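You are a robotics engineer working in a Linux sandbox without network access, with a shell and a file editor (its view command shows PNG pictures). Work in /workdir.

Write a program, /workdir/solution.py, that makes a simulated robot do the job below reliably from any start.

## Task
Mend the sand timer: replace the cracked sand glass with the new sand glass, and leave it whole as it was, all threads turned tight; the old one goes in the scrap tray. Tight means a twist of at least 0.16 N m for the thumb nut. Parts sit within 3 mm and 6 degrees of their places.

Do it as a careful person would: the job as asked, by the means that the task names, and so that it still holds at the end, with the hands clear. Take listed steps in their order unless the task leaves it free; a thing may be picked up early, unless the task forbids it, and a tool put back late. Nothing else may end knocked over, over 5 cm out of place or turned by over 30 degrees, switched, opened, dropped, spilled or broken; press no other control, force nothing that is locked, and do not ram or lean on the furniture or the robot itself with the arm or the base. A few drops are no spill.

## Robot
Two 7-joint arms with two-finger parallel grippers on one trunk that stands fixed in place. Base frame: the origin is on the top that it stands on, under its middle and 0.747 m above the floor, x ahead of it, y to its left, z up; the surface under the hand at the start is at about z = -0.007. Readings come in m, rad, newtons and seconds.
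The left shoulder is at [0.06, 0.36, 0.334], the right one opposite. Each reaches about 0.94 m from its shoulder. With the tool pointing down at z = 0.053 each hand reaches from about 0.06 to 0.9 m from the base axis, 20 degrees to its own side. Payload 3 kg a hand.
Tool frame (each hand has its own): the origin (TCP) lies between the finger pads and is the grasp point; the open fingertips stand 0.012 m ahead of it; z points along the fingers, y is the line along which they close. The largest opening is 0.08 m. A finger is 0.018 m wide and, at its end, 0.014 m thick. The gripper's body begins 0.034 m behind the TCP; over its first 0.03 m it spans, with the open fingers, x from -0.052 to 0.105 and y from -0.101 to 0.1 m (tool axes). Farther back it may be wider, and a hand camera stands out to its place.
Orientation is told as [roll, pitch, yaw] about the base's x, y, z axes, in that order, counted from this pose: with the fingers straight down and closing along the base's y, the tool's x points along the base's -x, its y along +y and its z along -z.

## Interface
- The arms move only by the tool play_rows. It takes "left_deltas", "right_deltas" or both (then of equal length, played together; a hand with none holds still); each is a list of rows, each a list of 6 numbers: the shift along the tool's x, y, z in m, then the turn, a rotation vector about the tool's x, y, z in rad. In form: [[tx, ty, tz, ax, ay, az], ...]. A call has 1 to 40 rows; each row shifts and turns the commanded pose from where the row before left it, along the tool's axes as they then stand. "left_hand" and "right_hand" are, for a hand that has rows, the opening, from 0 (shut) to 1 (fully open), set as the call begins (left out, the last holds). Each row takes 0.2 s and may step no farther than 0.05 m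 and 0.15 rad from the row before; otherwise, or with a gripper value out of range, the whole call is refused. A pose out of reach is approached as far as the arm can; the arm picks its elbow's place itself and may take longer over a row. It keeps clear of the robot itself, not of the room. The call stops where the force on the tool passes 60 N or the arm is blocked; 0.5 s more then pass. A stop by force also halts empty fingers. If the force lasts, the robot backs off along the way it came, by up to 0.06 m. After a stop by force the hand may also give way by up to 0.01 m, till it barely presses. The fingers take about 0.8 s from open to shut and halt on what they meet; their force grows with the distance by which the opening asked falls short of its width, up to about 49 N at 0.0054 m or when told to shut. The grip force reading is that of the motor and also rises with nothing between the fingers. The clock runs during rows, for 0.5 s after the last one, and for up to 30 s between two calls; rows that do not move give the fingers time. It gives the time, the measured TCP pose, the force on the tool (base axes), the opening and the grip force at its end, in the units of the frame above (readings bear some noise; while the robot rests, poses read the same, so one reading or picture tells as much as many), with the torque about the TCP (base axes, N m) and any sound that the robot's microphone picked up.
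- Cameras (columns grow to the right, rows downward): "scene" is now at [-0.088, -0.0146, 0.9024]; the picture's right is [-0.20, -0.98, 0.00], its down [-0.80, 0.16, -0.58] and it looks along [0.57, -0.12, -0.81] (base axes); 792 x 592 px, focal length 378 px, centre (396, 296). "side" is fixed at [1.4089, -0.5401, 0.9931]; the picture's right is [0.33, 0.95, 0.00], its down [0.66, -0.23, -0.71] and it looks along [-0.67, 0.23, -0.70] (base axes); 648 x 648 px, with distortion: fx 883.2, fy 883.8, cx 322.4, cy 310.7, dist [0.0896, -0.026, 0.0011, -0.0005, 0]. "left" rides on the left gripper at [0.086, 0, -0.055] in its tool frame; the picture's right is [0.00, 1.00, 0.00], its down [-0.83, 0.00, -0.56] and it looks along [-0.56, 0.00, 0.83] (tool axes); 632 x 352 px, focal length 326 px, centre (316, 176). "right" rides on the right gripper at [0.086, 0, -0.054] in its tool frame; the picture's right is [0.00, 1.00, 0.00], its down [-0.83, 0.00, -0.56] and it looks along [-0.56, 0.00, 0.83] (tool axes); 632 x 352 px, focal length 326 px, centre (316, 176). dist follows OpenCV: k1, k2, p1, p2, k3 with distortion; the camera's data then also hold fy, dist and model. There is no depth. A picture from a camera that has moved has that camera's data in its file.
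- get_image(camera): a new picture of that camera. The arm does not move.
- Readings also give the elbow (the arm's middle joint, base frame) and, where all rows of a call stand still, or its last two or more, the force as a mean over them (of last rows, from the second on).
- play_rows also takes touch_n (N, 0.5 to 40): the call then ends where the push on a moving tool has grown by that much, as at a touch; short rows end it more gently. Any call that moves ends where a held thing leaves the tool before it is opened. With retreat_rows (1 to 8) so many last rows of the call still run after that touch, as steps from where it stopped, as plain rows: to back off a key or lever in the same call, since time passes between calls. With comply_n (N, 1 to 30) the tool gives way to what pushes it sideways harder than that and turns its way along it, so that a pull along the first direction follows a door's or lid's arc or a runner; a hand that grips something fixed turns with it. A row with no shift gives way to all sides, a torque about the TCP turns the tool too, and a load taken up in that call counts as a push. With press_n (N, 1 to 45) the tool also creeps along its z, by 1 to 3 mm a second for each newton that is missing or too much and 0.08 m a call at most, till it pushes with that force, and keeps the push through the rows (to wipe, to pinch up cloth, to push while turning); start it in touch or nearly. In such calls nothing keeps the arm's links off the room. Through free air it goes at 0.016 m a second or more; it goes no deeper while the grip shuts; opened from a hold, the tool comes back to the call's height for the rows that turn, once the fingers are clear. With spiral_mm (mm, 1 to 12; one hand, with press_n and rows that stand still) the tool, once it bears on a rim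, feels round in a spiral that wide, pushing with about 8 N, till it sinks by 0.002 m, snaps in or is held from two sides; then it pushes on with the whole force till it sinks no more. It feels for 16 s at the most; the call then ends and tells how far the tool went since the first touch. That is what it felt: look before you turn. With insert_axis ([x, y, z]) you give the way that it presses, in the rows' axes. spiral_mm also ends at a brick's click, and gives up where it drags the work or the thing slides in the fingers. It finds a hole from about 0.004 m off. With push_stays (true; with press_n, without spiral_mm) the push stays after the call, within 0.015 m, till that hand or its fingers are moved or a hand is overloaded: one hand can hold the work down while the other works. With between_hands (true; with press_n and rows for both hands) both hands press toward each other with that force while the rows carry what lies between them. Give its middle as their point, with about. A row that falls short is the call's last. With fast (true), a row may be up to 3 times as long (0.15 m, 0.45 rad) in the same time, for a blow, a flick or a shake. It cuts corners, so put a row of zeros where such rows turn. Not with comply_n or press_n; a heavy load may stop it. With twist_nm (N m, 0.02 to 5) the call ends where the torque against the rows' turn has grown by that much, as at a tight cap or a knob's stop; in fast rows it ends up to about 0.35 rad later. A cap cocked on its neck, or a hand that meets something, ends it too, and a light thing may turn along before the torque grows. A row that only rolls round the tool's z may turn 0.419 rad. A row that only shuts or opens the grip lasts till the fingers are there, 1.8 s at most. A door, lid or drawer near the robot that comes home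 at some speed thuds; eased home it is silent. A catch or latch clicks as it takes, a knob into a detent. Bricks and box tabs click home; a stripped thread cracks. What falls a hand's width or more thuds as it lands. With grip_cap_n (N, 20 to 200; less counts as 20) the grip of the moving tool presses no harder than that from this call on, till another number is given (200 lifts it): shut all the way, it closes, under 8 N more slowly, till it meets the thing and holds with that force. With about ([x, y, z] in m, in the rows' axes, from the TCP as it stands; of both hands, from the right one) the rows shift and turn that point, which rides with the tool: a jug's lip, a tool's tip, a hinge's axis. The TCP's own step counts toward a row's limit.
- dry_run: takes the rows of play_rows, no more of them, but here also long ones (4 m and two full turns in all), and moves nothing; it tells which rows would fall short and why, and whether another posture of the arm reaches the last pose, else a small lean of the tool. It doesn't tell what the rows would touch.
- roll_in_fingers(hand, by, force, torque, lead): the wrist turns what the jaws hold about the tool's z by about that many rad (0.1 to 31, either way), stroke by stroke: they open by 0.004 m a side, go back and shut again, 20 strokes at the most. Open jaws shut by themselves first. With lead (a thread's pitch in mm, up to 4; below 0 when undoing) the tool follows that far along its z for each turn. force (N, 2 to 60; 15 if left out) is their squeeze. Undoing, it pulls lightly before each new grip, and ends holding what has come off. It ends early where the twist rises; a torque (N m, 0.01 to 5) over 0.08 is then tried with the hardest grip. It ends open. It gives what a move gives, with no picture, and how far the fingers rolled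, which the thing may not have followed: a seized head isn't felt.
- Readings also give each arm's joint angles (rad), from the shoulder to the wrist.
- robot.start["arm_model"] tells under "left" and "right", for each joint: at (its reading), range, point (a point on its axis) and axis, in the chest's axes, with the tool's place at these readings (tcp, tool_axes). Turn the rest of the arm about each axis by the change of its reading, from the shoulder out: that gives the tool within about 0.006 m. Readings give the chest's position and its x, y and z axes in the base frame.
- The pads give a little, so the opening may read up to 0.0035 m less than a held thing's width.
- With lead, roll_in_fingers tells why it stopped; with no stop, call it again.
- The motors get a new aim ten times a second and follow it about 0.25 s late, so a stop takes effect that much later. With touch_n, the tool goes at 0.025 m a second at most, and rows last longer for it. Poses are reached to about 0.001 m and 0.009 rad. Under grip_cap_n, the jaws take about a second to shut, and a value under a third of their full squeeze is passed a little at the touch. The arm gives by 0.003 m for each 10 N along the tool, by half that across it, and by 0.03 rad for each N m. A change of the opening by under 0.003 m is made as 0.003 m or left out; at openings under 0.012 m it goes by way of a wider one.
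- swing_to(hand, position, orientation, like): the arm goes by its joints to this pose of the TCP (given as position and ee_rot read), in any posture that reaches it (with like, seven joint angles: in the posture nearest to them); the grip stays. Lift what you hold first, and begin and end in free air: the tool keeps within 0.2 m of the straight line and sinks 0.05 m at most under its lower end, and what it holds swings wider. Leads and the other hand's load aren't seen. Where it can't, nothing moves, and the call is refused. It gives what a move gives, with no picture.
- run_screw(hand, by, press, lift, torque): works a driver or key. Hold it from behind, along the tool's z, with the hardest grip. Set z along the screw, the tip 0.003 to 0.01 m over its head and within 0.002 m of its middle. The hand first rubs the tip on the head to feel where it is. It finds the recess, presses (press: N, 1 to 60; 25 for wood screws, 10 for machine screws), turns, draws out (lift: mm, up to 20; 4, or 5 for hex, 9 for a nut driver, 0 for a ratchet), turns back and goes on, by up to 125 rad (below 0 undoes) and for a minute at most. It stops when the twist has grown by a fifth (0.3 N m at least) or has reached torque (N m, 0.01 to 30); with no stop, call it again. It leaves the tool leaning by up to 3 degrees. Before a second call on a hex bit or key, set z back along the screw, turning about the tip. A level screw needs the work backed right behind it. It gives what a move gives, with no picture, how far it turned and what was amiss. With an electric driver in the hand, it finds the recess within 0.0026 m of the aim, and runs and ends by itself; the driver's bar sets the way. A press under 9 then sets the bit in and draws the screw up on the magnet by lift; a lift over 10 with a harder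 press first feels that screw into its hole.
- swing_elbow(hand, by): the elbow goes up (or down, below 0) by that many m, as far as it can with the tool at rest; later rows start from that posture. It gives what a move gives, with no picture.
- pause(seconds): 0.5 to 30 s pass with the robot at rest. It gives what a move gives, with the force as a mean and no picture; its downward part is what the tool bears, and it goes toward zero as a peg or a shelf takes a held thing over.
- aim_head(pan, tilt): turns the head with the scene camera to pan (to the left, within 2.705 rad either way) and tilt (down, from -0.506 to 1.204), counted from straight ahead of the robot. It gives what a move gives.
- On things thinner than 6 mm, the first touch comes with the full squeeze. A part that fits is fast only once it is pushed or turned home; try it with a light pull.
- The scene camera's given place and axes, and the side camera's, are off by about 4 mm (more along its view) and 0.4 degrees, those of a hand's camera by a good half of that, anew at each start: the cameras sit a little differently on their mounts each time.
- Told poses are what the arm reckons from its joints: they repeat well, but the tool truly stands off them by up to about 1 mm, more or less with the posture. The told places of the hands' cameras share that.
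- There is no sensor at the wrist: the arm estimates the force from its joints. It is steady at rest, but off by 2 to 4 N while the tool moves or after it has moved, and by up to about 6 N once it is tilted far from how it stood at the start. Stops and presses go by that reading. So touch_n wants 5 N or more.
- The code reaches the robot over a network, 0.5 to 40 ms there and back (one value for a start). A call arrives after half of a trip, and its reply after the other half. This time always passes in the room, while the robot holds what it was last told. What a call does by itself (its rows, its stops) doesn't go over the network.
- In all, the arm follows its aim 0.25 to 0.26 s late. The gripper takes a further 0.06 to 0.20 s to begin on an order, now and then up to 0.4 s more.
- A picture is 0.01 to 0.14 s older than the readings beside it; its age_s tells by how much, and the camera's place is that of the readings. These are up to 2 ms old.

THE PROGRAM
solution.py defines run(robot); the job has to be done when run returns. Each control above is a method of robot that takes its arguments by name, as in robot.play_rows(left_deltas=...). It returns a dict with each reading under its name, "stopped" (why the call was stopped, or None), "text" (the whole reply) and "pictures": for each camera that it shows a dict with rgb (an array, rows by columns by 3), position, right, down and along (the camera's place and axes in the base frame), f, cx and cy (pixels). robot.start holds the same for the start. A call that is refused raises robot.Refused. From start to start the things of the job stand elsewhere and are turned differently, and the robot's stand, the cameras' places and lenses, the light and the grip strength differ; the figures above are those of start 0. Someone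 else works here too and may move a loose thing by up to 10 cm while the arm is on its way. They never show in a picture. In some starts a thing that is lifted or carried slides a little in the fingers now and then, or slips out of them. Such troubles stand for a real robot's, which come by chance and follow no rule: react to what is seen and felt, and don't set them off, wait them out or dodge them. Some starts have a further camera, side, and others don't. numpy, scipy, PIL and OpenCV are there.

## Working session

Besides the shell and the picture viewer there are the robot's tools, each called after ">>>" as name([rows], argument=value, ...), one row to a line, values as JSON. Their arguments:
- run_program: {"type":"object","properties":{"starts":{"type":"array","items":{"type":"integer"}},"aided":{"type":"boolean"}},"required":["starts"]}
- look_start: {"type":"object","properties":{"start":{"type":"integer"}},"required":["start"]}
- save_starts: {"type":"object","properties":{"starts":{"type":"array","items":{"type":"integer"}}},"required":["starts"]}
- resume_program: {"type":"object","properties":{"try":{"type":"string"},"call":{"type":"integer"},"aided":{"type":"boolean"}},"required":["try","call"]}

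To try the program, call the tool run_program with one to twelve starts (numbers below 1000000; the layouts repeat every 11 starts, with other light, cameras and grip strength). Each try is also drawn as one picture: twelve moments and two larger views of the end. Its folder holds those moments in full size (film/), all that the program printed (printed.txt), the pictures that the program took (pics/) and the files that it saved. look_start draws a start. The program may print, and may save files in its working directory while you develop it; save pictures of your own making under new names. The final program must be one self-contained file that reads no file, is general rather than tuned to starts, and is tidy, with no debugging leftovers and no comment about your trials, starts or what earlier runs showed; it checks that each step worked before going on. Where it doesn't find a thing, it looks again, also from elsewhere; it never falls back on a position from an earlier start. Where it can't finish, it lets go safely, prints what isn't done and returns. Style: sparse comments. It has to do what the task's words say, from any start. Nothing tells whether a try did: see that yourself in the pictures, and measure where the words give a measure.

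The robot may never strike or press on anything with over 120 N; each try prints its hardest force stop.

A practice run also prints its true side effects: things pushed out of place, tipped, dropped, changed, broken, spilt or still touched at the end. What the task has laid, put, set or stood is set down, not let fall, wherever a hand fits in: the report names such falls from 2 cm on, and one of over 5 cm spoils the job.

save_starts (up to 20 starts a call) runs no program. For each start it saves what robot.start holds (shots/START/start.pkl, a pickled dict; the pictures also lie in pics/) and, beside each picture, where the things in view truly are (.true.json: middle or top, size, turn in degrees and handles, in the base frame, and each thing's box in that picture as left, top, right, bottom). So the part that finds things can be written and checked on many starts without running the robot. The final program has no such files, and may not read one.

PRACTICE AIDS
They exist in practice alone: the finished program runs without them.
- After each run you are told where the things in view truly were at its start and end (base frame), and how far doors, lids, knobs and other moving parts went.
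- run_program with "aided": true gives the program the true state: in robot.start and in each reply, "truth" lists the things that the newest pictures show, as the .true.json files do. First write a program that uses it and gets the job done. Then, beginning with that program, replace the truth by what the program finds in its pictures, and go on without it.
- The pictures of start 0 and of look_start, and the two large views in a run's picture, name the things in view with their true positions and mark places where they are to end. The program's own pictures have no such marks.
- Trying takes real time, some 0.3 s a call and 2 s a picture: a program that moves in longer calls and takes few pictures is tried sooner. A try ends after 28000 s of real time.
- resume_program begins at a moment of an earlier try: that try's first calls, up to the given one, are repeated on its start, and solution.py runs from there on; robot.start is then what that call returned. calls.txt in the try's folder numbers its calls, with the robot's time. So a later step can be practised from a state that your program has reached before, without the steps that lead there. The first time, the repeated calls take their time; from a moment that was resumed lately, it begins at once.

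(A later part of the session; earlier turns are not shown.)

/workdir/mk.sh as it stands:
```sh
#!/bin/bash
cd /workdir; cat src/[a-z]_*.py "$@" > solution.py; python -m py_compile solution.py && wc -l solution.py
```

```bash
cd /workdir && sed -n 1170,1360p runs/070_start109/log.txt | grep -v '^ *~' | cut -c1-260
```

```text
 = let_go third thumb nut (0.04 0.08 0.12 0.04 0.08 0.12) -> view0 
 . 516 t754 r 4 [-0.0,0.0,-12.0] 0.00 > p [520.7,-340.4,22.7] [0.5,-0.2,-32.8] F [0.9,-0.9,1.8] Tz-0.09 H [-0.6,-1.9,-0.8] q [0.23,0.44,-0.14] o29.0 g0
 = set_down [520.0,-340.0,-6.0]y45.3 0.02 -> 0 
 . 517 t756 r 4 [-0.1,0.4,-40.0] 0.00 > p [520.2,-340.1,63.3] [0.5,-0.2,-32.8] F [1.6,-2.2,1.0] Tz-0.12 H [-0.7,-1.8,-0.9] q [0.29,0.32,-0.21] o29.0 g0
> take top plate
 . 518 t757 r 1 [0.0,0.0,0.0] 0.00 _hand=0.5225 > p [520.2,-340.1,63.3] [0.5,-0.2,-32.8] F [1.6,-2.1,1.1] Tz-0.12 H [-0.7,-2.0,-1.0] q [0.29,0.32,-0.21] o42.1 g0
 . 519 t758 r 2 [-0.1,0.2,-11.0] 0.00 > p [519.9,-340.1,73.8] [0.5,-0.2,-32.8] F [0.4,0.3,0.2] Tz-0.05 H [-0.7,-2.0,-1.0] q [0.30,0.29,-0.23] o42.1 g0
 . 520 t762 r 20 [-229.4,287.4,-152.8] -2.66 > p [490.2,70.7,227.6] [0.2,0.0,119.9] F [0.6,0.4,0.4] Tz-0.09 H [-0.7,-2.0,-0.7] q [0.46,0.31,0.34] o42.1 g0
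 . 521 swing_to right [0.77,0.29,0.02,1.95,-0.00,0.90,-1.31]
 . 522 get_image right timer[492,70,79]y180 new s[433,357,60]y76 top p[492,69,157]y180 thumb[520,-340,4]y-119 thumb[520,-280,4]y-34 thumb[411,-277,4]y-71 crack[492,70,82]y180
 = recognise view0 timer 0.008 -> True s0.61 [491.6,70.8,-6.0]y28.9
 . 523 t767 r 12 [-0.8,0.2,0.0] 1.59 > p [491.7,71.0,228.8] [0.0,0.1,28.9] F [0.7,0.6,0.8] Tz0.01 H [-0.4,-1.9,-0.9] q [0.92,0.30,-0.14] o42.1 g0
 . 524 get_image right timer[492,70,79]y180 new s[433,357,60]y76 top p[492,69,157]y180 thumb[520,-340,4]y-119 thumb[520,-280,4]y-34 thumb[411,-277,4]y-71 crack[492,70,82]y180
 = pinpoint timer station -> (view0 view0) [491.7,70.8,-6.0]y29.3 ERR[-0.3,0.8,0.3]y-0.7 t0
 . 525 t768 r 4 [-0.1,-0.0,40.0] -0.00 > p [491.6,71.0,188.9] [0.0,0.1,29.0] F [0.7,-0.8,0.8] Tz-0.02 H [-0.5,-1.9,-1.0] q [0.95,0.36,-0.18] o42.1 g0
 . 526 t771 r 12 [0.0,-0.0,20.2] 0.00 uch_n=5 > p [491.6,70.4,168.8] [0.0,0.2,29.0] F [0.3,-1.0,1.0] Tz0.11 H [-0.5,-1.8,-0.9] q [0.94,0.39,-0.17] o42.1 g0
 = lower [491.7,70.8,168.7]y28.9 -> 0.0001 
 . 527 t772 r 1 [0.0,0.0,0.0] 0.00 _hand=0 cap_n=200 > p [491.7,70.9,168.8] [0.0,0.1,29.0] F [0.1,-0.7,-0.6] Tz0.06 H [-0.6,-1.8,-1.0] q [0.94,0.39,-0.17] o24.8 g44
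 = grasp top plate -> True 
 . 528 t775 r 9 [-0.0,0.0,-24.0] 0.00 > p [491.4,70.6,193.6] [0.0,0.1,28.9] F [0.0,-0.6,-0.6] Tz-0.14 H [-0.6,-1.9,-1.0] q [0.95,0.35,-0.17] o24.8 g44
 . 529 t776 r 3 [-0.0,0.0,-20.0] 0.00 > p [491.5,70.8,213.1] [0.0,0.1,29.0] F [1.0,-1.1,-1.0] Tz-0.12 H [-0.5,-1.9,-1.0] q [0.95,0.32,-0.17] o24.8 g44
> park top plate
 = free_place top plate () [380.0,-280.0,-6.0]y13.2
 . 530 t777 r 2 [0.0,0.0,-18.2] 0.00 > p [491.6,71.1,230.9] [0.0,0.1,29.0] F [1.8,-0.7,-0.2] Tz-0.18 H [-0.5,-1.9,-1.0] q [0.95,0.30,-0.17] o24.8 g44
 . 531 t780 r 15 [238.8,-288.0,155.9] 0.27 > p [380.4,-280.1,75.3] [-0.1,0.0,13.5] F [1.9,-0.5,-0.5] Tz0.16 H [-0.4,-1.8,-1.1] q [0.63,0.04,-0.36] o24.8 g44
 . 532 swing_to right [0.42,0.04,-0.17,2.93,0.03,0.17,-0.01]
 . 533 t783 r 2 [0.0,-0.0,12.1] -0.00 > p [380.1,-279.6,62.7] [-0.1,0.0,13.1] F [0.6,-1.1,0.4] Tz0.14 H [0.2,-1.2,-1.4] q [0.41,0.10,-0.14] o24.8 g44
 . 534 get_image right timer[492,70,79]y180 new s[433,357,60]y76 top p[379,-280,51]y164 thumb[520,-340,4]y-119 thumb[520,-280,4]y-34 thumb[411,-277,4]y-71 crack[492,70,82]y180
 = gauge -> None held [-1.0,0.2,-23.6]y1.2t0.2 TRUE [-1.2,-0.1,-24.7]t0
 . 535 t784 r 2 [-1.1,-0.1,0.1] 0.02 > p [381.0,-279.6,62.4] [-0.1,0.0,12.6] F [0.8,-0.3,0.5] Tz0.08 H [0.0,-1.1,-1.2] q [0.41,0.10,-0.14] o24.8 g44
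 . 536 t785 r 3 [-0.0,0.1,21.1] -0.00 > p [381.2,-279.7,41.2] [-0.1,0.0,12.6] F [0.1,0.0,-0.2] Tz-0.03 H [0.0,-1.1,-1.3] q [0.35,0.20,-0.05] o24.8 g45
 . 537 t786 r 2 [0.1,-0.1,-0.3] 0.00 > p [381.1,-279.8,41.9] [-0.1,0.0,12.6] F [0.4,-0.1,-0.8] Tz-0.03 H [0.1,-1.2,-1.3] q [0.35,0.20,-0.05] o24.8 g44
 . 538 t787 r 16 [-0.1,0.1,28.3] 0.00 uch_n=5 > p [381.0,-279.8,38.6] [-0.1,0.0,12.6] F [0.6,0.1,0.5] Tz-0.15 H [0.1,-1.2,-1.4] q [0.34,0.21,-0.04] o24.8 g44 stopped in row 4 (right hand): the force on the tool changed by as much as was asked; the commanded po
 . 539 t788 r 14 [-0.0,0.0,25.0] 0.00 uch_n=5 > p [380.9,-279.8,38.6] [-0.1,0.0,12.6] F [0.1,-0.1,0.3] Tz-0.16 H [0.1,-1.2,-1.3] q [0.34,0.21,-0.04] o24.8 g44 stopped in row 2 (right hand): the force on the tool changed by as much as was asked; the commanded p
 = lower [381.0,-279.9,13.6]y12.3t0.2 -> 0.02497 
 . 540 get_image right timer[492,70,79]y180 new s[433,357,60]y76 top p[380,-280,27]y164 thumb[520,-340,4]y-119 thumb[520,-280,4]y-34 thumb[411,-277,4]y-71 crack[492,70,82]y180
 = gauge -> None held [-0.8,0.1,-23.8]y1.2t0.3 TRUE [-0.9,0.1,-24.6]t0
 . 541 t789 r 4 [0.0,-0.0,-24.1] 0.00 > p [380.6,-279.9,62.1] [-0.1,0.0,12.6] F [1.0,-0.3,0.3] Tz-0.23 H [0.2,-1.2,-1.5] q [0.42,0.10,-0.14] o24.8 g44
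 = set_down [380.0,-280.0,-6.0]y13.5 0.02 -> 0.02075 
. 542 t790 r 1 [0.3,-0.0,0.6] 0.00 > p [380.7,-279.9,62.0] [-0.1,0.0,12.6] F [1.1,-0.3,0.1] Tz-0.22 H [0.0,-1.2,-1.5] q [0.42,0.10,-0.14] o24.8 g44
. 543 t792 r 7 [0.0,-0.0,-45.0] 0.00 > p [380.3,-280.0,106.6] [-0.1,0.0,12.6] F [2.1,0.6,-0.5] Tz-0.03 H [-0.1,-1.2,-1.3] q [0.42,-0.10,-0.19] o24.8 g44
> recover top plate
 > lay_down top plate
  = free_place top plate ([0.9,-0.1,24.2]y0.0) [440.0,-380.0,-6.0]y19.1
  . 544 t794 r 5 [-32.1,-111.8,33.8] -0.11 > p [440.2,-380.7,73.1] [0.0,0.3,18.9] F [1.6,-0.4,0.6] Tz-0.17 H [0.0,-1.2,-1.4] q [0.26,0.15,-0.27] o24.8 g44
  . 545 swing_to right [-0.04,0.14,-0.01,2.77,0.00,0.24,-0.38]
  . 546 t796 r 2 [-0.0,0.0,10.2] -0.00 > p [440.7,-380.1,63.1] [0.0,0.2,18.9] F [0.9,-0.2,-0.6] Tz-0.08 H [-0.4,-1.0,-1.5] q [-0.04,0.18,-0.01] o24.8 g44
  . 547 t801 r 26 [-0.0,0.0,48.9] 0.00 uch_n=5 > p [440.9,-379.5,18.6] [0.0,0.3,18.8] F [1.4,-0.9,0.5] Tz-0.01 H [-0.4,-1.1,-1.5] q [-0.04,0.35,-0.00] o24.8 g44 stopped in row 24 (right hand): the force on the tool changed by as much as was asked; the commande
  . 548 t802 r 4 [-0.0,0.0,4.4] 0.00 uch_n=5 > p [440.9,-379.7,18.6] [0.0,0.2,18.9] F [1.1,-0.4,-0.3] Tz-0.07 H [-0.4,-0.9,-1.4] q [-0.04,0.35,-0.01] o24.8 g44 stopped in row 2 (right hand): the force on the tool changed by as much as was asked; the commanded 
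  = lower [440.9,-379.8,14.2]y19.1 -> 0.004427 
  . 549 t803 r 1 [0.0,0.0,0.0] 0.00 _hand=0.51 > p [440.9,-379.7,18.5] [0.0,0.2,18.9] F [0.9,-0.2,0.8] Tz-0.06 H [-0.4,-1.2,-1.6] q [-0.04,0.35,-0.01] o40.7 g0
  . 550 t805 r 7 [0.2,-0.0,-60.0] 0.00 > p [440.6,-379.9,78.4] [0.0,0.2,18.9] F [0.3,-0.1,0.8] Tz-0.15 H [-0.4,-1.1,-1.5] q [-0.04,0.12,-0.01] o40.7 g0
 > locate top plate 0.06
  > look_round [440.0,-379.9,-6.0] 0.26
   . 551 t806 r 1 [0.0,0.0,0.0] 0.00 _hand=1 > p [440.6,-379.8,78.3] [0.0,0.2,18.9] F [0.2,-0.3,0.9] Tz-0.17 H [-0.3,-0.9,-1.5] q [-0.04,0.12,-0.01] o79.8 g0
   . 552 t808 r 6 [0.5,0.0,-126.1] 0.00 > p [439.9,-379.6,205.0] [0.0,0.2,18.9] F [1.1,0.0,1.5] Tz-0.12 H [-1.1,-1.5,-1.3] q [-0.04,-0.29,-0.01] o79.8 g0
   . 553 t811 r 13 [-6.6,78.5,-46.4] 1.58 > p [488.9,-302.4,254.2] [0.1,20.1,-73.1] F [0.9,-1.0,0.6] Tz0.04 H [-1.3,-1.4,-1.3] q [-0.10,-0.18,0.12] o79.8 g0
   . 554 t812 r 2 [-0.2,0.6,-0.1] -0.00 > p [489.7,-302.5,254.2] [0.1,20.1,-73.1] F [1.3,-1.1,1.3] Tz0.08 H [-1.2,-1.5,-1.3] q [-0.10,-0.18,0.12] o79.8 g0
   . 555 get_image right timer[492,70,79]y180 new s[433,357,60]y76 top p[440,-380,7]y170 thumb[520,-340,4]y-119 thumb[520,-280,4]y-34 thumb[411,-277,4]y-71 crack[492,70,82]y180
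   . 556 t814 r 10 [-9.4,-85.7,-3.4] -1.14 > p [434.1,-378.2,253.8] [0.0,19.9,-3.6] F [1.4,-0.6,1.2] Tz-0.22 H [-1.2,-1.4,-1.3] q [-0.09,-0.21,0.04] o79.8 g0
   . 557 get_image right timer[492,70,79]y180 new s[433,357,60]y76 top p[440,-380,7]y170 thumb[520,-340,4]y-119 thumb[520,-280,4]y-34 thumb[411,-277,4]y-71 crack[492,70,82]y180
   . 558 t817 r 11 [-2.1,-92.2,-0.8] -1.33 > p [493.9,-463.6,254.2] [-0.4,19.9,77.4] F [1.0,-0.5,1.1] Tz-0.16 H [-1.2,-1.5,-1.2] q [-0.07,-0.17,-0.05] o79.8 g0
   . 559 get_image right timer[492,70,79]y180 new s[433,357,60]y76 top p[440,-380,7]y170 thumb[520,-340,4]y-119 thumb[520,-280,4]y-34 thumb[411,-277,4]y-71 crack[492,70,82]y180
   . 560 t820 r 12 [-16.3,-93.0,-6.0] -1.46 > p [572.2,-399.7,254.1] [0.1,20.2,166.7] F [1.5,-0.3,0.5] Tz-0.15 H [-0.9,-1.4,-1.3] q [0.16,-0.11,-0.24] o79.8 g0
   . 561 get_image right timer[492,70,79]y180 new s[433,357,60]y76 top p[440,-380,7]y170 thumb[520,-340,4]y-119 thumb[520,-280,4]y-34 thumb[411,-277,4]y-71 crack[492,70,82]y180
  = look_round [440.0,-379.9,-6.0] 0.26 -> (view0 view0 view0 view0) 
  > look_round [440.0,-379.5,-4.3] 0.1381
   . 562 t827 r 1 [0.0,0.0,0.0] 0.00 _hand=1 > p [572.2,-399.8,254.1] [0.1,20.2,166.6] F [1.5,-0.4,0.3] Tz-0.15 H [-1.2,-1.3,-1.2] q [0.16,-0.11,-0.24] o79.8 g0
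   . 563 t828 r 5 [-63.0,3.6,1.5] -0.01 > p [514.4,-389.1,230.5] [0.1,20.3,167.6] F [2.1,-0.2,-0.1] Tz0.10 H [-1.0,-1.6,-1.1] q [0.12,-0.22,-0.22] o79.8 g0
   . 564 t830 r 5 [-33.9,0.0,92.9] 0.00 > p [515.0,-388.8,132.3] [0.1,20.3,167.6] F [2.1,0.0,1.0] Tz0.07 H [-1.4,-1.7,-0.8] q [0.10,0.11,-0.29] o79.8 g0
   . 565 get_image right timer[492,70,79]y180 new s[433,357,60]y76 top p[440,-380,7]y170 thumb[520,-340,4]y-119 thumb[520,-280,4]y-34 thumb[411,-277,4]y-71 crack[492,70,82]y180
   . 566 t831 r 2 [0.0,0.3,0.0] 0.00 > p [514.9,-389.0,132.3] [0.1,20.3,167.6] F [2.1,0.1,1.1] Tz0.06 H [-1.6,-1.9,-0.9] q [0.10,0.11,-0.28] o79.8 g0
   . 567 swing_to right [-0.19,0.11,-0.03,2.68,-0.89,0.00,-2.25]
   . 568 t835 r 12 [-20.6,67.5,-7.5] 1.39 > p [443.2,-417.0,132.1] [0.2,20.2,82.5] F [0.4,0.3,0.2] Tz-0.03 H [-0.6,-0.7,-1.6] q [-0.02,-0.03,-0.07] o79.8 g0
   . 569 get_image right timer[492,70,79]y180 new s[433,357,60]y76 top p[440,-380,7]y170 thumb[520,-340,4]y-119 thumb[520,-280,4]y-34 thumb[411,-277,4]y-71 crack[492,70,82]y180
   . 570 t838 r 12 [1.1,50.2,0.4] 1.41 > p [403.3,-377.3,131.5] [-0.3,20.1,-3.8] F [1.0,-0.8,1.1] Tz0.01 H [-0.5,-0.7,-1.5] q [-0.00,-0.03,-0.05] o79.8 g0
   . 571 get_image right timer[492,70,79]y180 new s[433,357,60]y76 top p[440,-380,7]y170 thumb[520,-340,4]y-119 thumb[520,-280,4]y-34 thumb[411,-277,4]y-71 crack[492,70,82]y180
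   . 572 t840 r 10 [-4.7,43.2,-1.8] 1.23 > p [435.6,-342.5,132.0] [-0.3,19.9,-78.7] F [0.9,-1.0,1.4] Tz-0.05 H [-0.6,-0.7,-1.4] q [0.00,-0.04,-0.04] o79.8 g0
   . 573 get_image right timer[492,70,79]y180 new s[433,357,60]y76 top p[440,-380,7]y170 thumb[520,-340,4]y-119 thumb[520,-280,4]y-34 thumb[411,-277,4]y-71 crack[492,70,82]y180
  = look_round [440.0,-379.5,-4.3] 0.1381 -> (view0 view0 view0 view0) 
 = locate top plate 0.06 -> [439.9,-379.6,-4.4]y-89.8t0.4 
 = seated top plate -> False 
 . 574 t846 r 1 [0.0,0.0,0.0] 0.00 _hand=0.56 > p [435.6,-342.6,132.0] [0.2,19.8,-78.4] F [1.0,-1.9,1.0] Tz-0.06 H [-0.5,-0.7,-1.4] q [0.01,-0.04,-0.04] o44.9 g0
 = handy top plate -> True 
> take top plate
 . 575 t847 r 1 [0.0,0.0,0.0] 0.00 _hand=0.5225 > p [435.6,-342.7,131.9] [0.2,19.8,-78.4] F [0.9,-1.7,1.1] Tz-0.07 H [-0.6,-0.7,-1.5] q [0.01,-0.04,-0.04] o41.9 g0
 . 576 t849 r 5 [-36.3,-0.9,-2.5] 0.20 > p [439.6,-379.7,126.6] [0.2,0.1,-89.9] F [-0.3,0.5,0.2] Tz0.09 H [-0.6,-0.8,-1.4] q [-0.08,-0.06,0.03] o41.9 g0
 . 577 t850 r 3 [-0.0,0.0,48.9] -0.00 > p [439.9,-379.8,77.7] [0.2,0.1,-89.9] F [0.2,0.1,1.1] Tz-0.10 H [-0.5,-1.0,-1.8] q [-0.07,0.12,0.02] o41.9 g0
 . 578 get_image right timer[492,70,79]y180 new s[433,357,60]y76 top p[440,-380,7]y170 thumb[520,-340,4]y-119 thumb[520,-280,4]y-34 thumb[411,-277,4]y-71 crack[492,70,82]y180
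 = recognise view0 top plate 0.008 -> True s0.74 [440.1,-380.1,-6.0]y20.1
 . 579 t854 r 15 [-0.4,-0.3,-0.0] -1.92 > p [440.2,-379.4,77.3] [0.0,-0.2,20.3] F [2.5,-0.6,1.1] Tz-0.13 H [-0.4,-1.1,-1.7] q [-0.35,0.13,0.27] o41.9 g0
 . 580 swing_to right [-0.12,0.12,0.06,2.78,-0.02,0.24,-0.39]
 . 581 get_image right timer[492,70,79]y180 new s[433,357,60]y76 top p[440,-380,7]y170 thumb[520,-340,4]y-119 thumb[520,-280,4]y-34 thumb[411,-277,4]y-71 crack[492,70,82]y180
 = pinpoint top plate station -> (view0 view0) [439.9,-379.8,-6.0]y20.1 ERR[-0.1,0.2,-0.0]y0.1 t0
 . 582 t857 r 4 [0.1,0.4,40.0] -0.00 > p [439.8,-380.0,37.7] [0.0,-0.2,20.2] F [1.0,-0.4,0.8] Tz-0.06 H [-1.2,-1.0,-1.6] q [-0.05,0.27,0.00] o41.9 g0
 . 583 t860 r 12 [-0.0,-0.0,20.0] 0.00 uch_n=5 > p [440.2,-379.8,18.2] [0.0,-0.2,20.2] F [1.3,-0.2,0.6] Tz0.00 H [-1.2,-1.1,-1.3] q [-0.06,0.35,0.00] o41.9 g0
 = lower [439.9,-379.8,17.7]y20.1 -> 0.0005 
 . 584 t861 r 1 [0.0,0.0,0.0] 0.00 _hand=0 cap_n=200 > p [440.1,-379.8,18.1] [0.0,-0.2,20.2] F [0.5,-0.7,1.0] Tz-0.01 H [-1.1,-1.0,-1.6] q [-0.06,0.35,0.00] o24.8 g44
 = grasp top plate -> True 
 . 585 t863 r 9 [0.0,0.0,-24.0] 0.00 > p [439.6,-380.0,42.0] [0.0,-0.1,20.2] F [1.4,-0.8,-1.1] Tz-0.07 H [-1.3,-1.0,-1.6] q [-0.06,0.26,0.00] o24.8 g43
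 . 586 t864 r 3 [0.0,0.0,-20.0] 0.00 > p [439.9,-380.1,62.2] [0.0,-0.2,20.2] F [0.9,-1.4,-0.6] Tz-0.16 H [-1.1,-1.0,-1.5] q [-0.06,0.18,0.00] o24.8 g44
> park top plate
 = free_place top plate () [440.0,-380.0,-6.0]y19.1
 . 587 t865 r 2 [-0.3,-0.2,-1.4] 0.02 > p [440.1,-380.0,63.5] [0.0,-0.2,19.2] F [1.7,0.1,-0.1] Tz-0.13 H [-1.2,-1.1,-1.4] q [-0.05,0.17,0.00] o24.8 g44
 . 588 get_image right timer[492,70,79]y180 new s[433,357,60]y76 top p[440,-380,52]y169 thumb[520,-340,4]y-119 thumb[520,-280,4]y-34 thumb[411,-277,4]y-71 crack[492,70,82]y180
 = gauge -> None held [-0.2,0.3,-23.2]y-0.1t0.3 TRUE [-0.2,0.0,-24.5]t0
 . 589 t866 r 2 [0.1,-0.3,-0.4] 0.00 > p [440.1,-380.0,63.4] [0.0,-0.2,19.2] F [1.7,0.1,0.0] Tz-0.15 H [-1.1,-0.9,-1.5] q [-0.05,0.18,0.00] o24.8 g44
 . 590 t867 r 3 [0.1,0.1,22.3] 0.00 > p [440.1,-380.1,41.7] [0.0,-0.2,19.2] F [0.0,-0.9,-1.1] Tz-0.08 H [-1.3,-1.1,-1.6] q [-0.05,0.26,0.00] o24.8 g44
 . 591 t868 r 2 [-0.1,-0.1,0.3] 0.00 > p [440.1,-380.1,41.9] [0.0,-0.2,19.2] F [0.0,-0.8,-1.2] Tz-0.06 H [-1.2,-1.0,-1.5] q [-0.05,0.26,0.00] o24.8 g44
 . 592 t869 r 2 [-0.1,-0.1,0.5] 0.00 > p [440.8,-380.1,41.1] [0.0,-0.2,19.2] F [-0.7,-1.3,-1.8] Tz-0.08 H [-1.2,-0.9,-1.7] q [-0.05,0.26,0.00] o24.8 g44
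 . 593 t872 r 15 [0.1,0.1,27.9] 0.00 uch_n=5 > p [440.7,-380.4,18.2] [0.0,-0.2,19.3] F [1.8,1.2,1.1] Tz0.02 H [-1.1,-0.9,-1.6] q [-0.06,0.35,0.00] o24.8 g44 stopped in row 13 (right hand): the force on the tool changed by as much as was asked; the commanded po
 . 594 t873 r 4 [0.0,0.0,5.0] 0.00 uch_n=5 > p [440.5,-380.4,18.2] [0.0,-0.2,19.2] F [0.6,-0.8,0.4] Tz0.01 H [-1.1,-0.9,-1.6] q [-0.05,0.35,0.00] o24.8 g44 stopped in row 2 (right hand): the force on the tool changed by as much as was asked; the commanded pose
 = lower [440.2,-380.2,13.2]y19.0t0.3 -> 0.004955 
 > let_go top plate (0.04 0.08 0.12 0.04 0.08 0.12)
  . 595 t874 r 1 [0.0,0.0,0.0] 0.00 _hand=0.36 > p [440.6,-380.4,18.1] [0.0,-0.2,19.2] F [0.4,-1.1,1.5] Tz0.05 H [-1.1,-1.0,-1.5] q [-0.05,0.35,0.00] o29.0 g0
  . 596 t878 r 14 [0.0,0.0,0.0] 0.00 about=(0 0 0.008) > p [440.6,-380.7,17.6] [0.0,-0.4,19.1] F [1.1,0.5,1.0] Tz-0.01 H [-0.9,-0.9,-1.2] q [-0.06,0.35,0.01] o29.0 g0
  . 597 t879 r 1 [0.0,0.0,0.0] 0.00 _hand=0.5225 > p [440.6,-380.7,18.1] [0.0,-0.4,19.1] F [1.3,0.7,0.1] Tz-0.03 H [-0.7,-0.8,-1.3] q [-0.06,0.35,0.01] o41.9 g0
  . 598 get_image right timer[492,70,79]y180 new s[433,357,60]y76 top p[440,-380,7]y169 thumb[520,-340,4]y-119 thumb[520,-280,4]y-34 thumb[411,-277,4]y-71 crack[492,70,82]y180
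  = aside [0.0,0.5,-0.0] 0.78
 = let_go top plate (0.04 0.08 0.12 0.04 0.08 0.12) -> view0 
 . 599 t880 r 4 [-0.0,-0.0,-12.0] 0.00 > p [440.6,-380.9,29.9] [0.0,-0.4,19.1] F [0.4,-0.5,0.8] Tz-0.08 H [-0.8,-0.9,-1.3] q [-0.06,0.30,0.01] o41.9 g0
 = set_down [440.0,-380.0,-6.0]y18.9 0.02 -> 0 
 . 600 t881 r 4 [-0.1,0.0,-40.0] 0.00 > p [440.2,-380.7,69.4] [0.0,-0.4,19.1] F [0.9,-1.1,-0.6] Tz-0.13 H [-0.9,-0.8,-1.0] q [-0.06,0.15,0.00] o41.9 g0
> take cup
 . 601 t882 r 1 [0.0,0.0,0.0] 0.00 _hand=0.7125 > p [440.2,-380.6,70.3] [0.0,-0.4,19.1] F [1.0,-1.4,-0.1] Tz-0.17 H [-0.8,-1.0,-1.1] q [-0.06,0.15,0.00] o56.8 g0
 . 602 t884 r 2 [-0.0,0.0,-9.1] 0.00 > p [440.1,-380.6,79.2] [0.0,-0.4,19.1] F [0.9,-1.3,0.9] Tz-0.10 H [-0.7,-0.8,-1.1] q [-0.06,0.12,0.00] o56.8 g0
```

```bash
cd /workdir && ./mk.sh && cp -r src dev/src_v13 && cp solution.py dev/solution_v13.py && grep -c "log(" solution.py
```

```text
1974 solution.py
4
```

>>> run_program(starts=[114,115,116,117,118,119,120,121,122,123,124,125])

```text
start 114: the program ran to its end; ended at 1943 s after 1265 calls; force stops 0; side effects: none; picture: runs/071_start114/film.png
truly, at the start (base frame, m): timer frame middle [0.36, 0.054, 0.083], turned 123.0 degrees; new sand glass middle [0.42, 0.228, 0.064], turned 56.0 degrees; top plate middle [0.36, 0.054, 0.161], turned 123.0 degrees; thumb nut middle [0.322, 0.03, 0.168], turned 123.0 degrees; thumb nut middle [0.4, 0.034, 0.168], turned 123.0 degrees; thumb nut middle [0.357, 0.099, 0.168], turned 123.0 degrees; cracked sand glass middle [0.36, 0.054, 0.086], turned 123.0 degrees; scrap tray top [0.413, -0.284, 0.002], turned 112.0 degrees; scrap tray middle [0.413, -0.284, 0.013], turned 112.0 degrees; spares board middle [0.439, 0.283, 0.005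], turned 97.0 degrees
truly, at the end (base frame, m): timer frame middle [0.359, 0.055, 0.083], turned 123.0 degrees; new sand glass middle [0.359, 0.055, 0.086], turned 26.0 degrees; top plate middle [0.36, 0.055, 0.161], turned 123.0 degrees; thumb nut middle [0.4, 0.035, 0.168], turned 86.0 degrees; thumb nut middle [0.322, 0.031, 0.168], turned -128.0 degrees; thumb nut middle [0.357, 0.1, 0.168], turned 134.0 degrees; cracked sand glass middle [0.416, -0.283, 0.06], turned 58.0 degrees; scrap tray top [0.413, -0.284, 0.002], turned 112.0 degrees
Mishap: the third thumb nut slipped out of the fingers
The sand timer is mended.

start 115: the program ran to its end; ended at 1762 s after 1197 calls; force stops 0; side effects: none; picture: runs/071_start115/film.png
truly, at the start (base frame, m): timer frame middle [0.472, -0.207, 0.081], turned 170.0 degrees; new sand glass middle [0.343, 0.013, 0.061], turned 110.0 degrees; top plate middle [0.472, -0.207, 0.159], turned 170.0 degrees; thumb nut middle [0.465, -0.251, 0.166], turned 170.0 degrees; thumb nut middle [0.514, -0.191, 0.166], turned 170.0 degrees; thumb nut middle [0.437, -0.178, 0.166], turned 170.0 degrees; cracked sand glass middle [0.472, -0.207, 0.083], turned 170.0 degrees; scrap tray top [0.754, -0.346, -0.001], turned 108.0 degrees; timer leaflet middle [0.278, -0.292, 0.128], turned 137.0 degrees; spares board middle [0.354, 0.063, 0.002], turned 112.0 degrees
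truly, at the end (base frame, m): timer frame middle [0.472, -0.208, 0.081], turned 170.0 degrees; new sand glass middle [0.472, -0.207, 0.083], turned 59.0 degrees; top plate middle [0.472, -0.207, 0.159], turned 169.0 degrees; thumb nut middle [0.464, -0.252, 0.166], turned 137.0 degrees; thumb nut middle [0.514, -0.192, 0.166], turned 68.0 degrees; thumb nut middle [0.437, -0.179, 0.166], turned 58.0 degrees; cracked sand glass middle [0.753, -0.346, 0.057], turned 170.0 degrees; scrap tray top [0.754, -0.346, -0.001], turned 108.0 degrees
The sand timer is mended.

start 116: the program ran to its end; ended at 1906 s after 1264 calls; force stops 0; side effects: none; picture: runs/071_start116/film.png
truly, at the start (base frame, m): timer frame middle [0.425, -0.062, 0.077], turned 112.0 degrees; new sand glass middle [0.54, 0.219, 0.058], turned 4.0 degrees; top plate middle [0.425, -0.062, 0.155], turned 112.0 degrees; thumb nut middle [0.383, -0.079, 0.162], turned 112.0 degrees; thumb nut middle [0.46, -0.089, 0.162], turned 112.0 degrees; thumb nut middle [0.431, -0.017, 0.162], turned 112.0 degrees; cracked sand glass middle [0.425, -0.062, 0.08], turned 112.0 degrees; scrap tray top [0.502, -0.276, -0.004], turned 67.0 degrees; scrap tray middle [0.502, -0.276, 0.007], turned 67.0 degrees; spares board middle [0.516, 0.294, -0.001], turned 82.0 degrees
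truly, at the end (base frame, m): timer frame middle [0.423, -0.062, 0.077], turned 112.0 degrees; new sand glass middle [0.424, -0.062, 0.08], turned -114.0 degrees; top plate middle [0.423, -0.062, 0.155], turned 112.0 degrees; thumb nut middle [0.382, -0.079, 0.162], turned 9.0 degrees; thumb nut middle [0.459, -0.089, 0.162], turned 65.0 degrees; thumb nut middle [0.429, -0.017, 0.162], turned -12.0 degrees; cracked sand glass middle [0.5, -0.277, 0.054], turned 60.0 degrees; scrap tray top [0.502, -0.276, -0.004], turned 67.0 degrees; polishing cloth middle [0.359, 0.565, 0.019], its own corners [[0.374, 0.549, -0.007], [0.343, 0.658, 0.0], [0.332, 0.507, 0.044], [0.33, 0.448, -0.007]], 19% lying open
The sand timer is mended.

start 117: the program ran to its end; ended at 2374 s after 1469 calls; force stops 0; side effects: none; picture: runs/071_start117/film.png
truly, at the start (base frame, m): timer frame middle [0.499, 0.13, 0.081], turned 133.0 degrees; new sand glass middle [0.411, 0.318, 0.061], turned -158.0 degrees; top plate middle [0.499, 0.13, 0.159], turned 133.0 degrees; thumb nut middle [0.466, 0.099, 0.166], turned 133.0 degrees; thumb nut middle [0.542, 0.117, 0.166], turned 133.0 degrees; thumb nut middle [0.488, 0.174, 0.166], turned 133.0 degrees; cracked sand glass middle [0.499, 0.13, 0.083], turned 133.0 degrees; scrap tray top [0.49, -0.223, -0.001], turned 104.0 degrees; scrap tray middle [0.49, -0.223, 0.01], turned 104.0 degrees; spares board middle [0.44, 0.363, 0.002], turned 88.0 degrees
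truly, at the end (base frame, m): timer frame middle [0.501, 0.13, 0.081], turned 134.0 degrees; new sand glass middle [0.501, 0.13, 0.083], turned -97.0 degrees; top plate middle [0.5, 0.13, 0.159], turned 134.0 degrees; thumb nut middle [0.468, 0.099, 0.166], turned 63.0 degrees; thumb nut middle [0.544, 0.118, 0.166], turned 28.0 degrees; thumb nut middle [0.49, 0.174, 0.166], turned 77.0 degrees; cracked sand glass middle [0.489, -0.224, 0.057], turned 73.0 degrees; scrap tray top [0.49, -0.223, -0.001], turned 104.0 degrees; polishing cloth middle [0.338, 0.627, 0.023], its own corners [[0.353, 0.612, -0.004], [0.319, 0.72, 0.004], [0.312, 0.569, 0.048], [0.311, 0.51, -0.004]], 19% lying open
Mishap: the first thumb nut slipped out of the fingers
Mishap: the third thumb nut slipped out of the fingers
Mishap: the new glass slipped out of the fingers
The sand timer is mended.

start 118: the program ran to its end; ended at 1739 s after 1173 calls; force stops 0; side effects: none; picture: runs/071_start118/film.png
truly, at the start (base frame, m): timer frame middle [0.498, -0.215, 0.075], turned 59.0 degrees; new sand glass middle [0.362, -0.012, 0.056], turned -26.0 degrees; top plate middle [0.498, -0.215, 0.154], turned 59.0 degrees; thumb nut middle [0.459, -0.192, 0.16], turned 59.0 degrees; thumb nut middle [0.497, -0.26, 0.161], turned 59.0 degrees; thumb nut middle [0.537, -0.193, 0.161], turned 59.0 degrees; cracked sand glass middle [0.498, -0.215, 0.078], turned 59.0 degrees; scrap tray top [0.661, -0.448, -0.006], turned 126.0 degrees; timer leaflet middle [0.249, -0.305, 0.123], turned 130.0 degrees; spares board middle [0.33, 0.028, -0.003], turned 119.0 degrees; scrap tray middle [0.661, -0.448, 0.005], turned 126.0 degrees
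truly, at the end (base frame, m): timer frame middle [0.499, -0.215, 0.075], turned 59.0 degrees; new sand glass middle [0.498, -0.215, 0.078], turned -68.0 degrees; top plate middle [0.498, -0.216, 0.153], turned 59.0 degrees; thumb nut middle [0.46, -0.192, 0.16], turned 22.0 degrees; thumb nut middle [0.498, -0.26, 0.16], turned 12.0 degrees; thumb nut middle [0.538, -0.193, 0.16], turned 9.0 degrees; cracked sand glass middle [0.661, -0.448, 0.052], turned 40.0 degrees; scrap tray top [0.661, -0.448, -0.006], turned 126.0 degrees
The sand timer is mended.

start 119: the program ran to its end; ended at 1904 s after 1278 calls; force stops 0; side effects: none; picture: runs/071_start119/film.png
truly, at the start (base frame, m): timer frame middle [0.448, -0.053, 0.076], turned 48.0 degrees; new sand glass middle [0.372, 0.283, 0.057], turned 82.0 degrees; top plate middle [0.448, -0.053, 0.154], turned 48.0 degrees; thumb nut middle [0.415, -0.023, 0.161], turned 48.0 degrees; thumb nut middle [0.439, -0.097, 0.161], turned 48.0 degrees; thumb nut middle [0.491, -0.039, 0.161], turned 48.0 degrees; cracked sand glass middle [0.448, -0.053, 0.079], turned 48.0 degrees; scrap tray top [0.517, -0.245, -0.005], turned 63.0 degrees; timer leaflet middle [0.211, -0.028, 0.123], turned 93.0 degrees; scrap tray middle [0.517, -0.245, 0.006], turned 63.0 degrees
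truly, at the end (base frame, m): timer frame middle [0.447, -0.055, 0.076], turned 48.0 degrees; new sand glass middle [0.448, -0.054, 0.079], turned 20.0 degrees; top plate middle [0.448, -0.055, 0.154], turned 48.0 degrees; thumb nut middle [0.414, -0.025, 0.161], turned -60.0 degrees; thumb nut middle [0.438, -0.099, 0.161], turned 84.0 degrees; thumb nut middle [0.49, -0.041, 0.161], turned 40.0 degrees; cracked sand glass middle [0.516, -0.246, 0.053], turned -43.0 degrees; scrap tray top [0.517, -0.245, -0.005], turned 63.0 degrees
Mishap: the third thumb nut slipped out of the fingers
The sand timer is mended.

start 120: the program ran to its end; ended at 1815 s after 1217 calls; force stops 0; side effects: none; picture: runs/071_start120/film.png
truly, at the start (base frame, m): timer frame middle [0.503, 0.062, 0.079], turned 133.0 degrees; new sand glass middle [0.433, 0.357, 0.06], turned 76.0 degrees; top plate middle [0.503, 0.062, 0.157], turned 133.0 degrees; thumb nut middle [0.47, 0.031, 0.164], turned 133.0 degrees; thumb nut middle [0.546, 0.049, 0.164], turned 133.0 degrees; thumb nut middle [0.493, 0.106, 0.164], turned 133.0 degrees; cracked sand glass middle [0.503, 0.062, 0.082], turned 133.0 degrees; scrap tray top [0.514, -0.151, -0.002], turned 130.0 degrees; spares board middle [0.418, 0.416, 0.001], turned 95.0 degrees; timer leaflet middle [0.207, 0.016, 0.127], turned 95.0 degrees; scrap tray middle [0.514, -0.151, 0.009], turned 130.0 degrees
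truly, at the end (base frame, m): timer frame middle [0.503, 0.062, 0.079], turned 133.0 degrees; new sand glass middle [0.504, 0.062, 0.082], turned -40.0 degrees; cork cup middle [0.504, 0.062, 0.139], turned 135.0 degrees; top plate middle [0.504, 0.061, 0.157], turned 133.0 degrees; thumb nut middle [0.47, 0.031, 0.164], turned 90.0 degrees; thumb nut middle [0.546, 0.049, 0.164], turned 65.0 degrees; thumb nut middle [0.493, 0.105, 0.164], turned 63.0 degrees; cracked sand glass middle [0.514, -0.151, 0.056], turned -158.0 degrees; scrap tray top [0.514, -0.151, -0.002], turned 130.0 degrees
The sand timer is mended.

start 121: the program ran to its end; ended at 2747 s after 1633 calls; force stops 0; side effects: none; picture: runs/071_start121/film.png
truly, at the start (base frame, m): timer frame middle [0.501, -0.276, 0.078], turned 107.0 degrees; new sand glass middle [0.351, 0.006, 0.059], turned 42.0 degrees; top plate middle [0.501, -0.276, 0.157], turned 107.0 degrees; thumb nut middle [0.458, -0.289, 0.164], turned 107.0 degrees; thumb nut middle [0.534, -0.306, 0.164], turned 107.0 degrees; thumb nut middle [0.511, -0.232, 0.164], turned 107.0 degrees; cracked sand glass middle [0.501, -0.276, 0.081], turned 107.0 degrees; scrap tray top [0.726, -0.397, -0.003], turned 141.0 degrees; timer leaflet middle [0.331, -0.377, 0.126], turned 131.0 degrees
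truly, at the end (base frame, m): timer frame middle [0.501, -0.276, 0.078], turned 107.0 degrees; new sand glass middle [0.502, -0.276, 0.081], turned -70.0 degrees; top plate middle [0.501, -0.277, 0.157], turned 107.0 degrees; thumb nut middle [0.458, -0.289, 0.164], turned 29.0 degrees; thumb nut middle [0.534, -0.307, 0.164], turned 8.0 degrees; thumb nut middle [0.512, -0.232, 0.164], turned 45.0 degrees; cracked sand glass middle [0.724, -0.398, 0.055], turned 38.0 degrees; scrap tray top [0.726, -0.397, -0.003], turned 141.0 degrees
Mishap: the third thumb nut slipped out of the fingers
Mishap: the cracked glass slipped out of the fingers
Mishap: the new glass slipped out of the fingers
Mishap: the second thumb nut can't be gripped
The sand timer is mended.

start 122: the program ran to its end; ended at 1760 s after 1171 calls; force stops 0; side effects: none; picture: runs/071_start122/film.png
truly, at the start (base frame, m): timer frame middle [0.441, -0.2, 0.083], turned 115.0 degrees; new sand glass middle [0.322, -0.063, 0.064], turned 76.0 degrees; top plate middle [0.441, -0.2, 0.161], turned 115.0 degrees; thumb nut middle [0.401, -0.219, 0.168], turned 115.0 degrees; thumb nut middle [0.478, -0.225, 0.168], turned 115.0 degrees; thumb nut middle [0.445, -0.155, 0.168], turned 115.0 degrees; cracked sand glass middle [0.441, -0.2, 0.086], turned 115.0 degrees; scrap tray top [0.67, -0.399, 0.002], turned 137.0 degrees; scrap tray middle [0.67, -0.399, 0.013], turned 137.0 degrees; spares board middle [0.309, 0.012, 0.005], turned 127.0 degrees
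truly, at the end (base frame, m): timer frame middle [0.441, -0.2, 0.083], turned 115.0 degrees; new sand glass middle [0.441, -0.2, 0.086], turned 80.0 degrees; top plate middle [0.442, -0.2, 0.161], turned 115.0 degrees; thumb nut middle [0.401, -0.219, 0.168], turned 64.0 degrees; thumb nut middle [0.478, -0.226, 0.168], turned 77.0 degrees; thumb nut middle [0.445, -0.156, 0.168], turned 56.0 degrees; cracked sand glass middle [0.67, -0.398, 0.06], turned 50.0 degrees; scrap tray top [0.67, -0.399, 0.002], turned 137.0 degrees
The sand timer is mended.

start 123: the program ran to its end; ended at 1874 s after 1255 calls; force stops 0; side effects: none; picture: runs/071_start123/film.png
truly, at the start (base frame, m): timer frame middle [0.363, 0.07, 0.081], turned 110.0 degrees; new sand glass middle [0.436, 0.282, 0.062], turned -157.0 degrees; top plate middle [0.363, 0.07, 0.159], turned 110.0 degrees; thumb nut middle [0.321, 0.055, 0.166], turned 110.0 degrees; thumb nut middle [0.398, 0.041, 0.166], turned 110.0 degrees; thumb nut middle [0.371, 0.115, 0.166], turned 110.0 degrees; cracked sand glass middle [0.363, 0.07, 0.084], turned 110.0 degrees; scrap tray top [0.391, -0.261, 0.0], turned 54.0 degrees; spares board middle [0.472, 0.322, 0.003], turned 75.0 degrees; scrap tray middle [0.391, -0.261, 0.011], turned 54.0 degrees
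truly, at the end (base frame, m): timer frame middle [0.365, 0.07, 0.081], turned 110.0 degrees; new sand glass middle [0.365, 0.07, 0.084], turned -168.0 degrees; top plate middle [0.366, 0.071, 0.159], turned 110.0 degrees; thumb nut middle [0.323, 0.055, 0.166], turned 82.0 degrees; thumb nut middle [0.399, 0.041, 0.166], turned 69.0 degrees; thumb nut middle [0.373, 0.114, 0.166], turned -28.0 degrees; cracked sand glass middle [0.391, -0.26, 0.058], turned -50.0 degrees; scrap tray top [0.391, -0.261, 0.0], turned 54.0 degrees; polishing cloth middle [0.35, 0.616, 0.023], its own corners [[0.365, 0.6, -0.003], [0.334, 0.709, 0.004], [0.323, 0.558, 0.048], [0.322, 0.499, -0.003]], 19% lying open
The sand timer is mended.

start 124: the program ran to its end; ended at 1914 s after 1271 calls; force stops 1, the hardest at 70 N; side effects: none; picture: runs/071_start124/film.png
truly, at the start (base frame, m): timer frame middle [0.544, 0.058, 0.081], turned 61.0 degrees; new sand glass middle [0.501, 0.269, 0.062], turned -107.0 degrees; top plate middle [0.544, 0.058, 0.16], turned 61.0 degrees; thumb nut middle [0.504, 0.079, 0.167], turned 61.0 degrees; thumb nut middle [0.545, 0.013, 0.167], turned 61.0 degrees; thumb nut middle [0.582, 0.081, 0.167], turned 61.0 degrees; cracked sand glass middle [0.544, 0.058, 0.084], turned 61.0 degrees; scrap tray top [0.497, -0.222, 0.0], turned 103.0 degrees; spares board middle [0.509, 0.312, 0.003], turned 89.0 degrees; scrap tray middle [0.497, -0.222, 0.011], turned 103.0 degrees
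truly, at the end (base frame, m): timer frame middle [0.544, 0.058, 0.081], turned 61.0 degrees; new sand glass middle [0.544, 0.058, 0.084], turned -47.0 degrees; top plate middle [0.544, 0.057, 0.16], turned 61.0 degrees; thumb nut middle [0.504, 0.079, 0.167], turned -121.0 degrees; thumb nut middle [0.545, 0.013, 0.167], turned 54.0 degrees; thumb nut middle [0.582, 0.081, 0.167], turned 0.0 degrees; cracked sand glass middle [0.497, -0.221, 0.058], turned -64.0 degrees; scrap tray top [0.497, -0.222, 0.0], turned 103.0 degrees; polishing cloth middle [0.352, 0.603, 0.023], its own corners [[0.367, 0.587, -0.003], [0.336, 0.697, 0.004], [0.325, 0.545, 0.049], [0.323, 0.487, -0.003]], 19% lying open
Mishap: the top plate can't be gripped
The sand timer is mended.

start 125: the program ran to its end; ended at 1789 s after 1202 calls; force stops 0; side effects: none; picture: runs/071_start125/film.png
truly, at the start (base frame, m): timer frame middle [0.36, 0.054, 0.083], turned 123.0 degrees; new sand glass middle [0.42, 0.228, 0.064], turned 56.0 degrees; top plate middle [0.36, 0.054, 0.161], turned 123.0 degrees; thumb nut middle [0.322, 0.03, 0.168], turned 123.0 degrees; thumb nut middle [0.4, 0.034, 0.168], turned 123.0 degrees; thumb nut middle [0.357, 0.099, 0.168], turned 123.0 degrees; cracked sand glass middle [0.36, 0.054, 0.086], turned 123.0 degrees; scrap tray top [0.413, -0.284, 0.002], turned 112.0 degrees; spares board middle [0.439, 0.283, 0.005], turned 97.0 degrees; timer leaflet middle [0.164, 0.021, 0.131], turned 95.0 degrees
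truly, at the end (base frame, m): timer frame middle [0.361, 0.055, 0.083], turned 124.0 degrees; new sand glass middle [0.361, 0.055, 0.086], turned 40.0 degrees; top plate middle [0.36, 0.055, 0.161], turned 124.0 degrees; thumb nut middle [0.323, 0.03, 0.168], turned 73.0 degrees; thumb nut middle [0.401, 0.035, 0.168], turned 146.0 degrees; thumb nut middle [0.358, 0.099, 0.168], turned -8.0 degrees; cracked sand glass middle [0.414, -0.283, 0.06], turned 60.0 degrees; scrap tray top [0.413, -0.284, 0.002], turned 112.0 degrees
The sand timer is mended.
```

```bash
cd /workdir; cat v/tight.py | head -40; python v/tight.py 071; grep -n -i "force on the tool pass\|60 N\|over" runs/071_start124/calls.txt | cut -c1-300 | head; head -5 runs/071_start124/calls.txt | cut -c1-400
```

```text
import sys,re,numpy as np
for run in sys.argv[1:]:
    L=open(f'/workdir/runs/{run}/log.txt').read().split('\n'); on=False; 
    for l in L:
        if '> tighten' in l: on=True; H0=None; print('\n'+run,l.strip()[10:16],end=' '); ind=len(l)-len(l.lstrip()); continue
        if on and len(l)-len(l.lstrip())<=ind: on=False
        m=re.search(r'\] (-?[\d.]+) (_hand=\S+ )?> .* Tz(\S+) H \[(\S+)\] .* o([\d.]+) g(\d+)',l) if on else None
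        if m:
            H=np.array(eval(m[4])); H0=H if H0 is None else H0
            if m[2]=='_hand=0 ': print('|o%s g%s'%(m[5],m[6]),end=' ')
            elif not m[2] and float(m[1])>0: print('%.1f'%np.linalg.norm((H-H0)[:2]),end=' ')
1 2.6 s play_rows
2 5.5 s play_rows
3 5.5 s get_image
4 17.5 s swing_to
5 22.9 s play_rowsTraceback (most recent call last):
  File "/workdir/v/tight.py", line 3, in <module>
    L=open(f'/workdir/runs/{run}/log.txt').read().split('\n'); on=False;
      ~~~~^^^^^^^^^^^^^^^^^^^^^^^^^^^^^^^^
FileNotFoundError: [Errno 2] No such file or directory: '/workdir/runs/071/log.txt'
```

View /workdir/runs/071_start124/film.png

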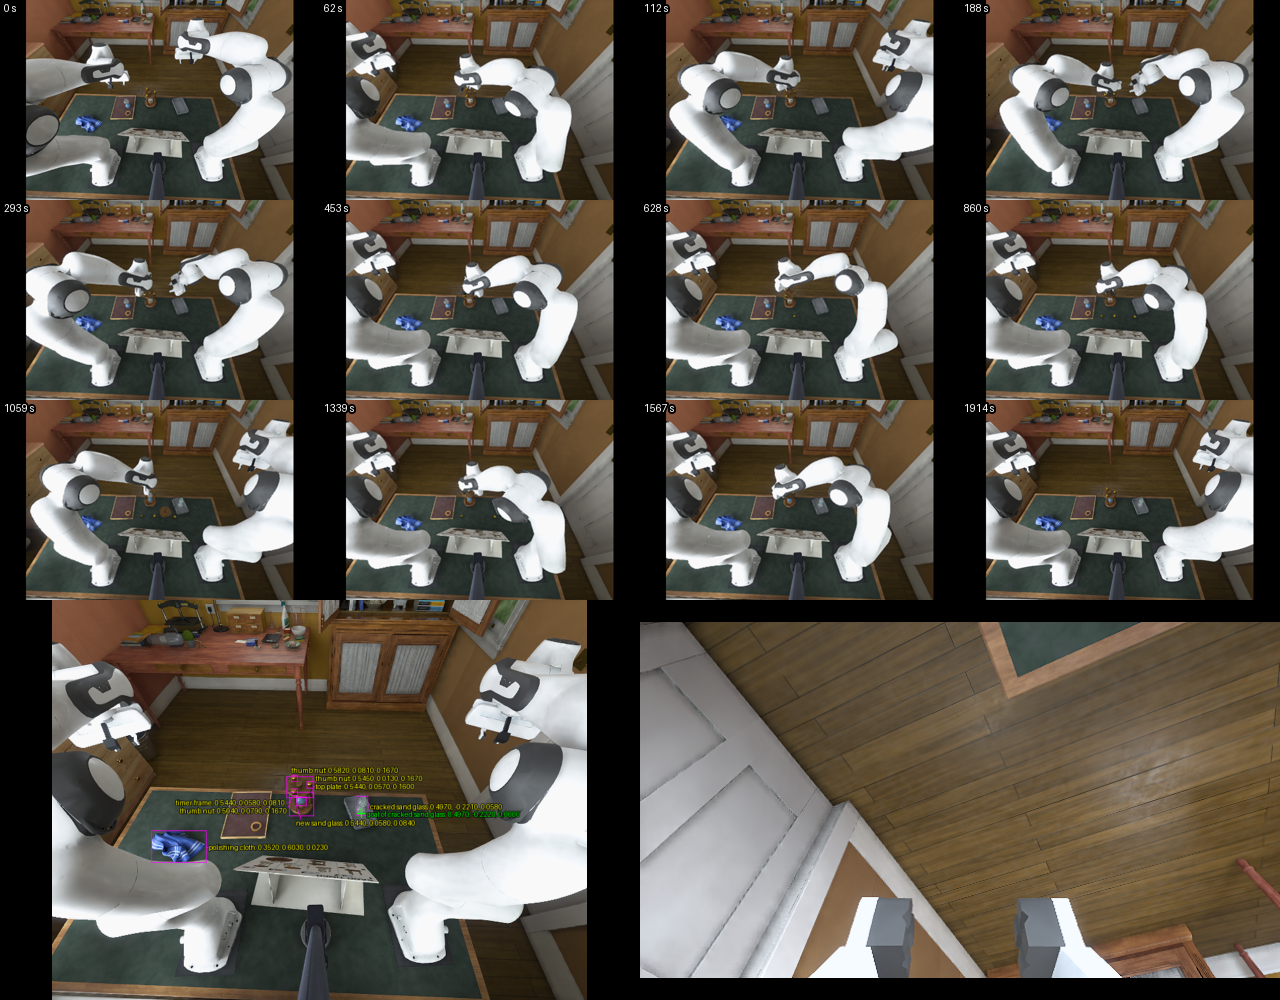

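```bash
cd /workdir && cat v/tp.py; cat runs/071_start124/printed.txt; grep -v "play_rows$\|get_image$\|swing_to$" runs/071_start124/calls.txt | head; python v/tp.py 071_start124 5 0.5 1080 1260
```

```text
# pictures of a clean run between two times: tp.py RUN cols scale t0 t1 [every]
import sys,glob,cv2,numpy as np
run,cols,s,t0,t1=sys.argv[1],int(sys.argv[2]),float(sys.argv[3]),float(sys.argv[4]),float(sys.argv[5]); ev=int(sys.argv[6]) if len(sys.argv)>6 else 1
C=[l.split() for l in open(f'/workdir/runs/{run}/calls.txt') if 'get_image' in l]
F=sorted((f for f in glob.glob(f'/workdir/runs/{run}/pics/*.png') if '/000_' not in f),key=lambda f:int(f.split('/')[-1].split('_')[0]))
I=[]
for c,f in [(c,f) for c,f in zip(C,F) if t0<=float(c[1])<=t1][::ev]:
    im=cv2.resize(cv2.imread(f),(int(632*s),int(352*s)),interpolation=cv2.INTER_AREA); cv2.putText(im,f'#{c[0]} {c[1]} {f.split("_")[-1][0]}',(3,14),0,0.5,(0,255,255),1); I.append(im)
print(len(C),len(F),len(I)); I+=[I[0]*0]*(-len(I)%cols)
cv2.imwrite('/tmp/m.png',np.vstack([np.hstack(I[k:k+cols]) for k in range(0,len(I),cols)]))
Mishap: the top plate can't be gripped
The sand timer is mended.
229 229 22
```

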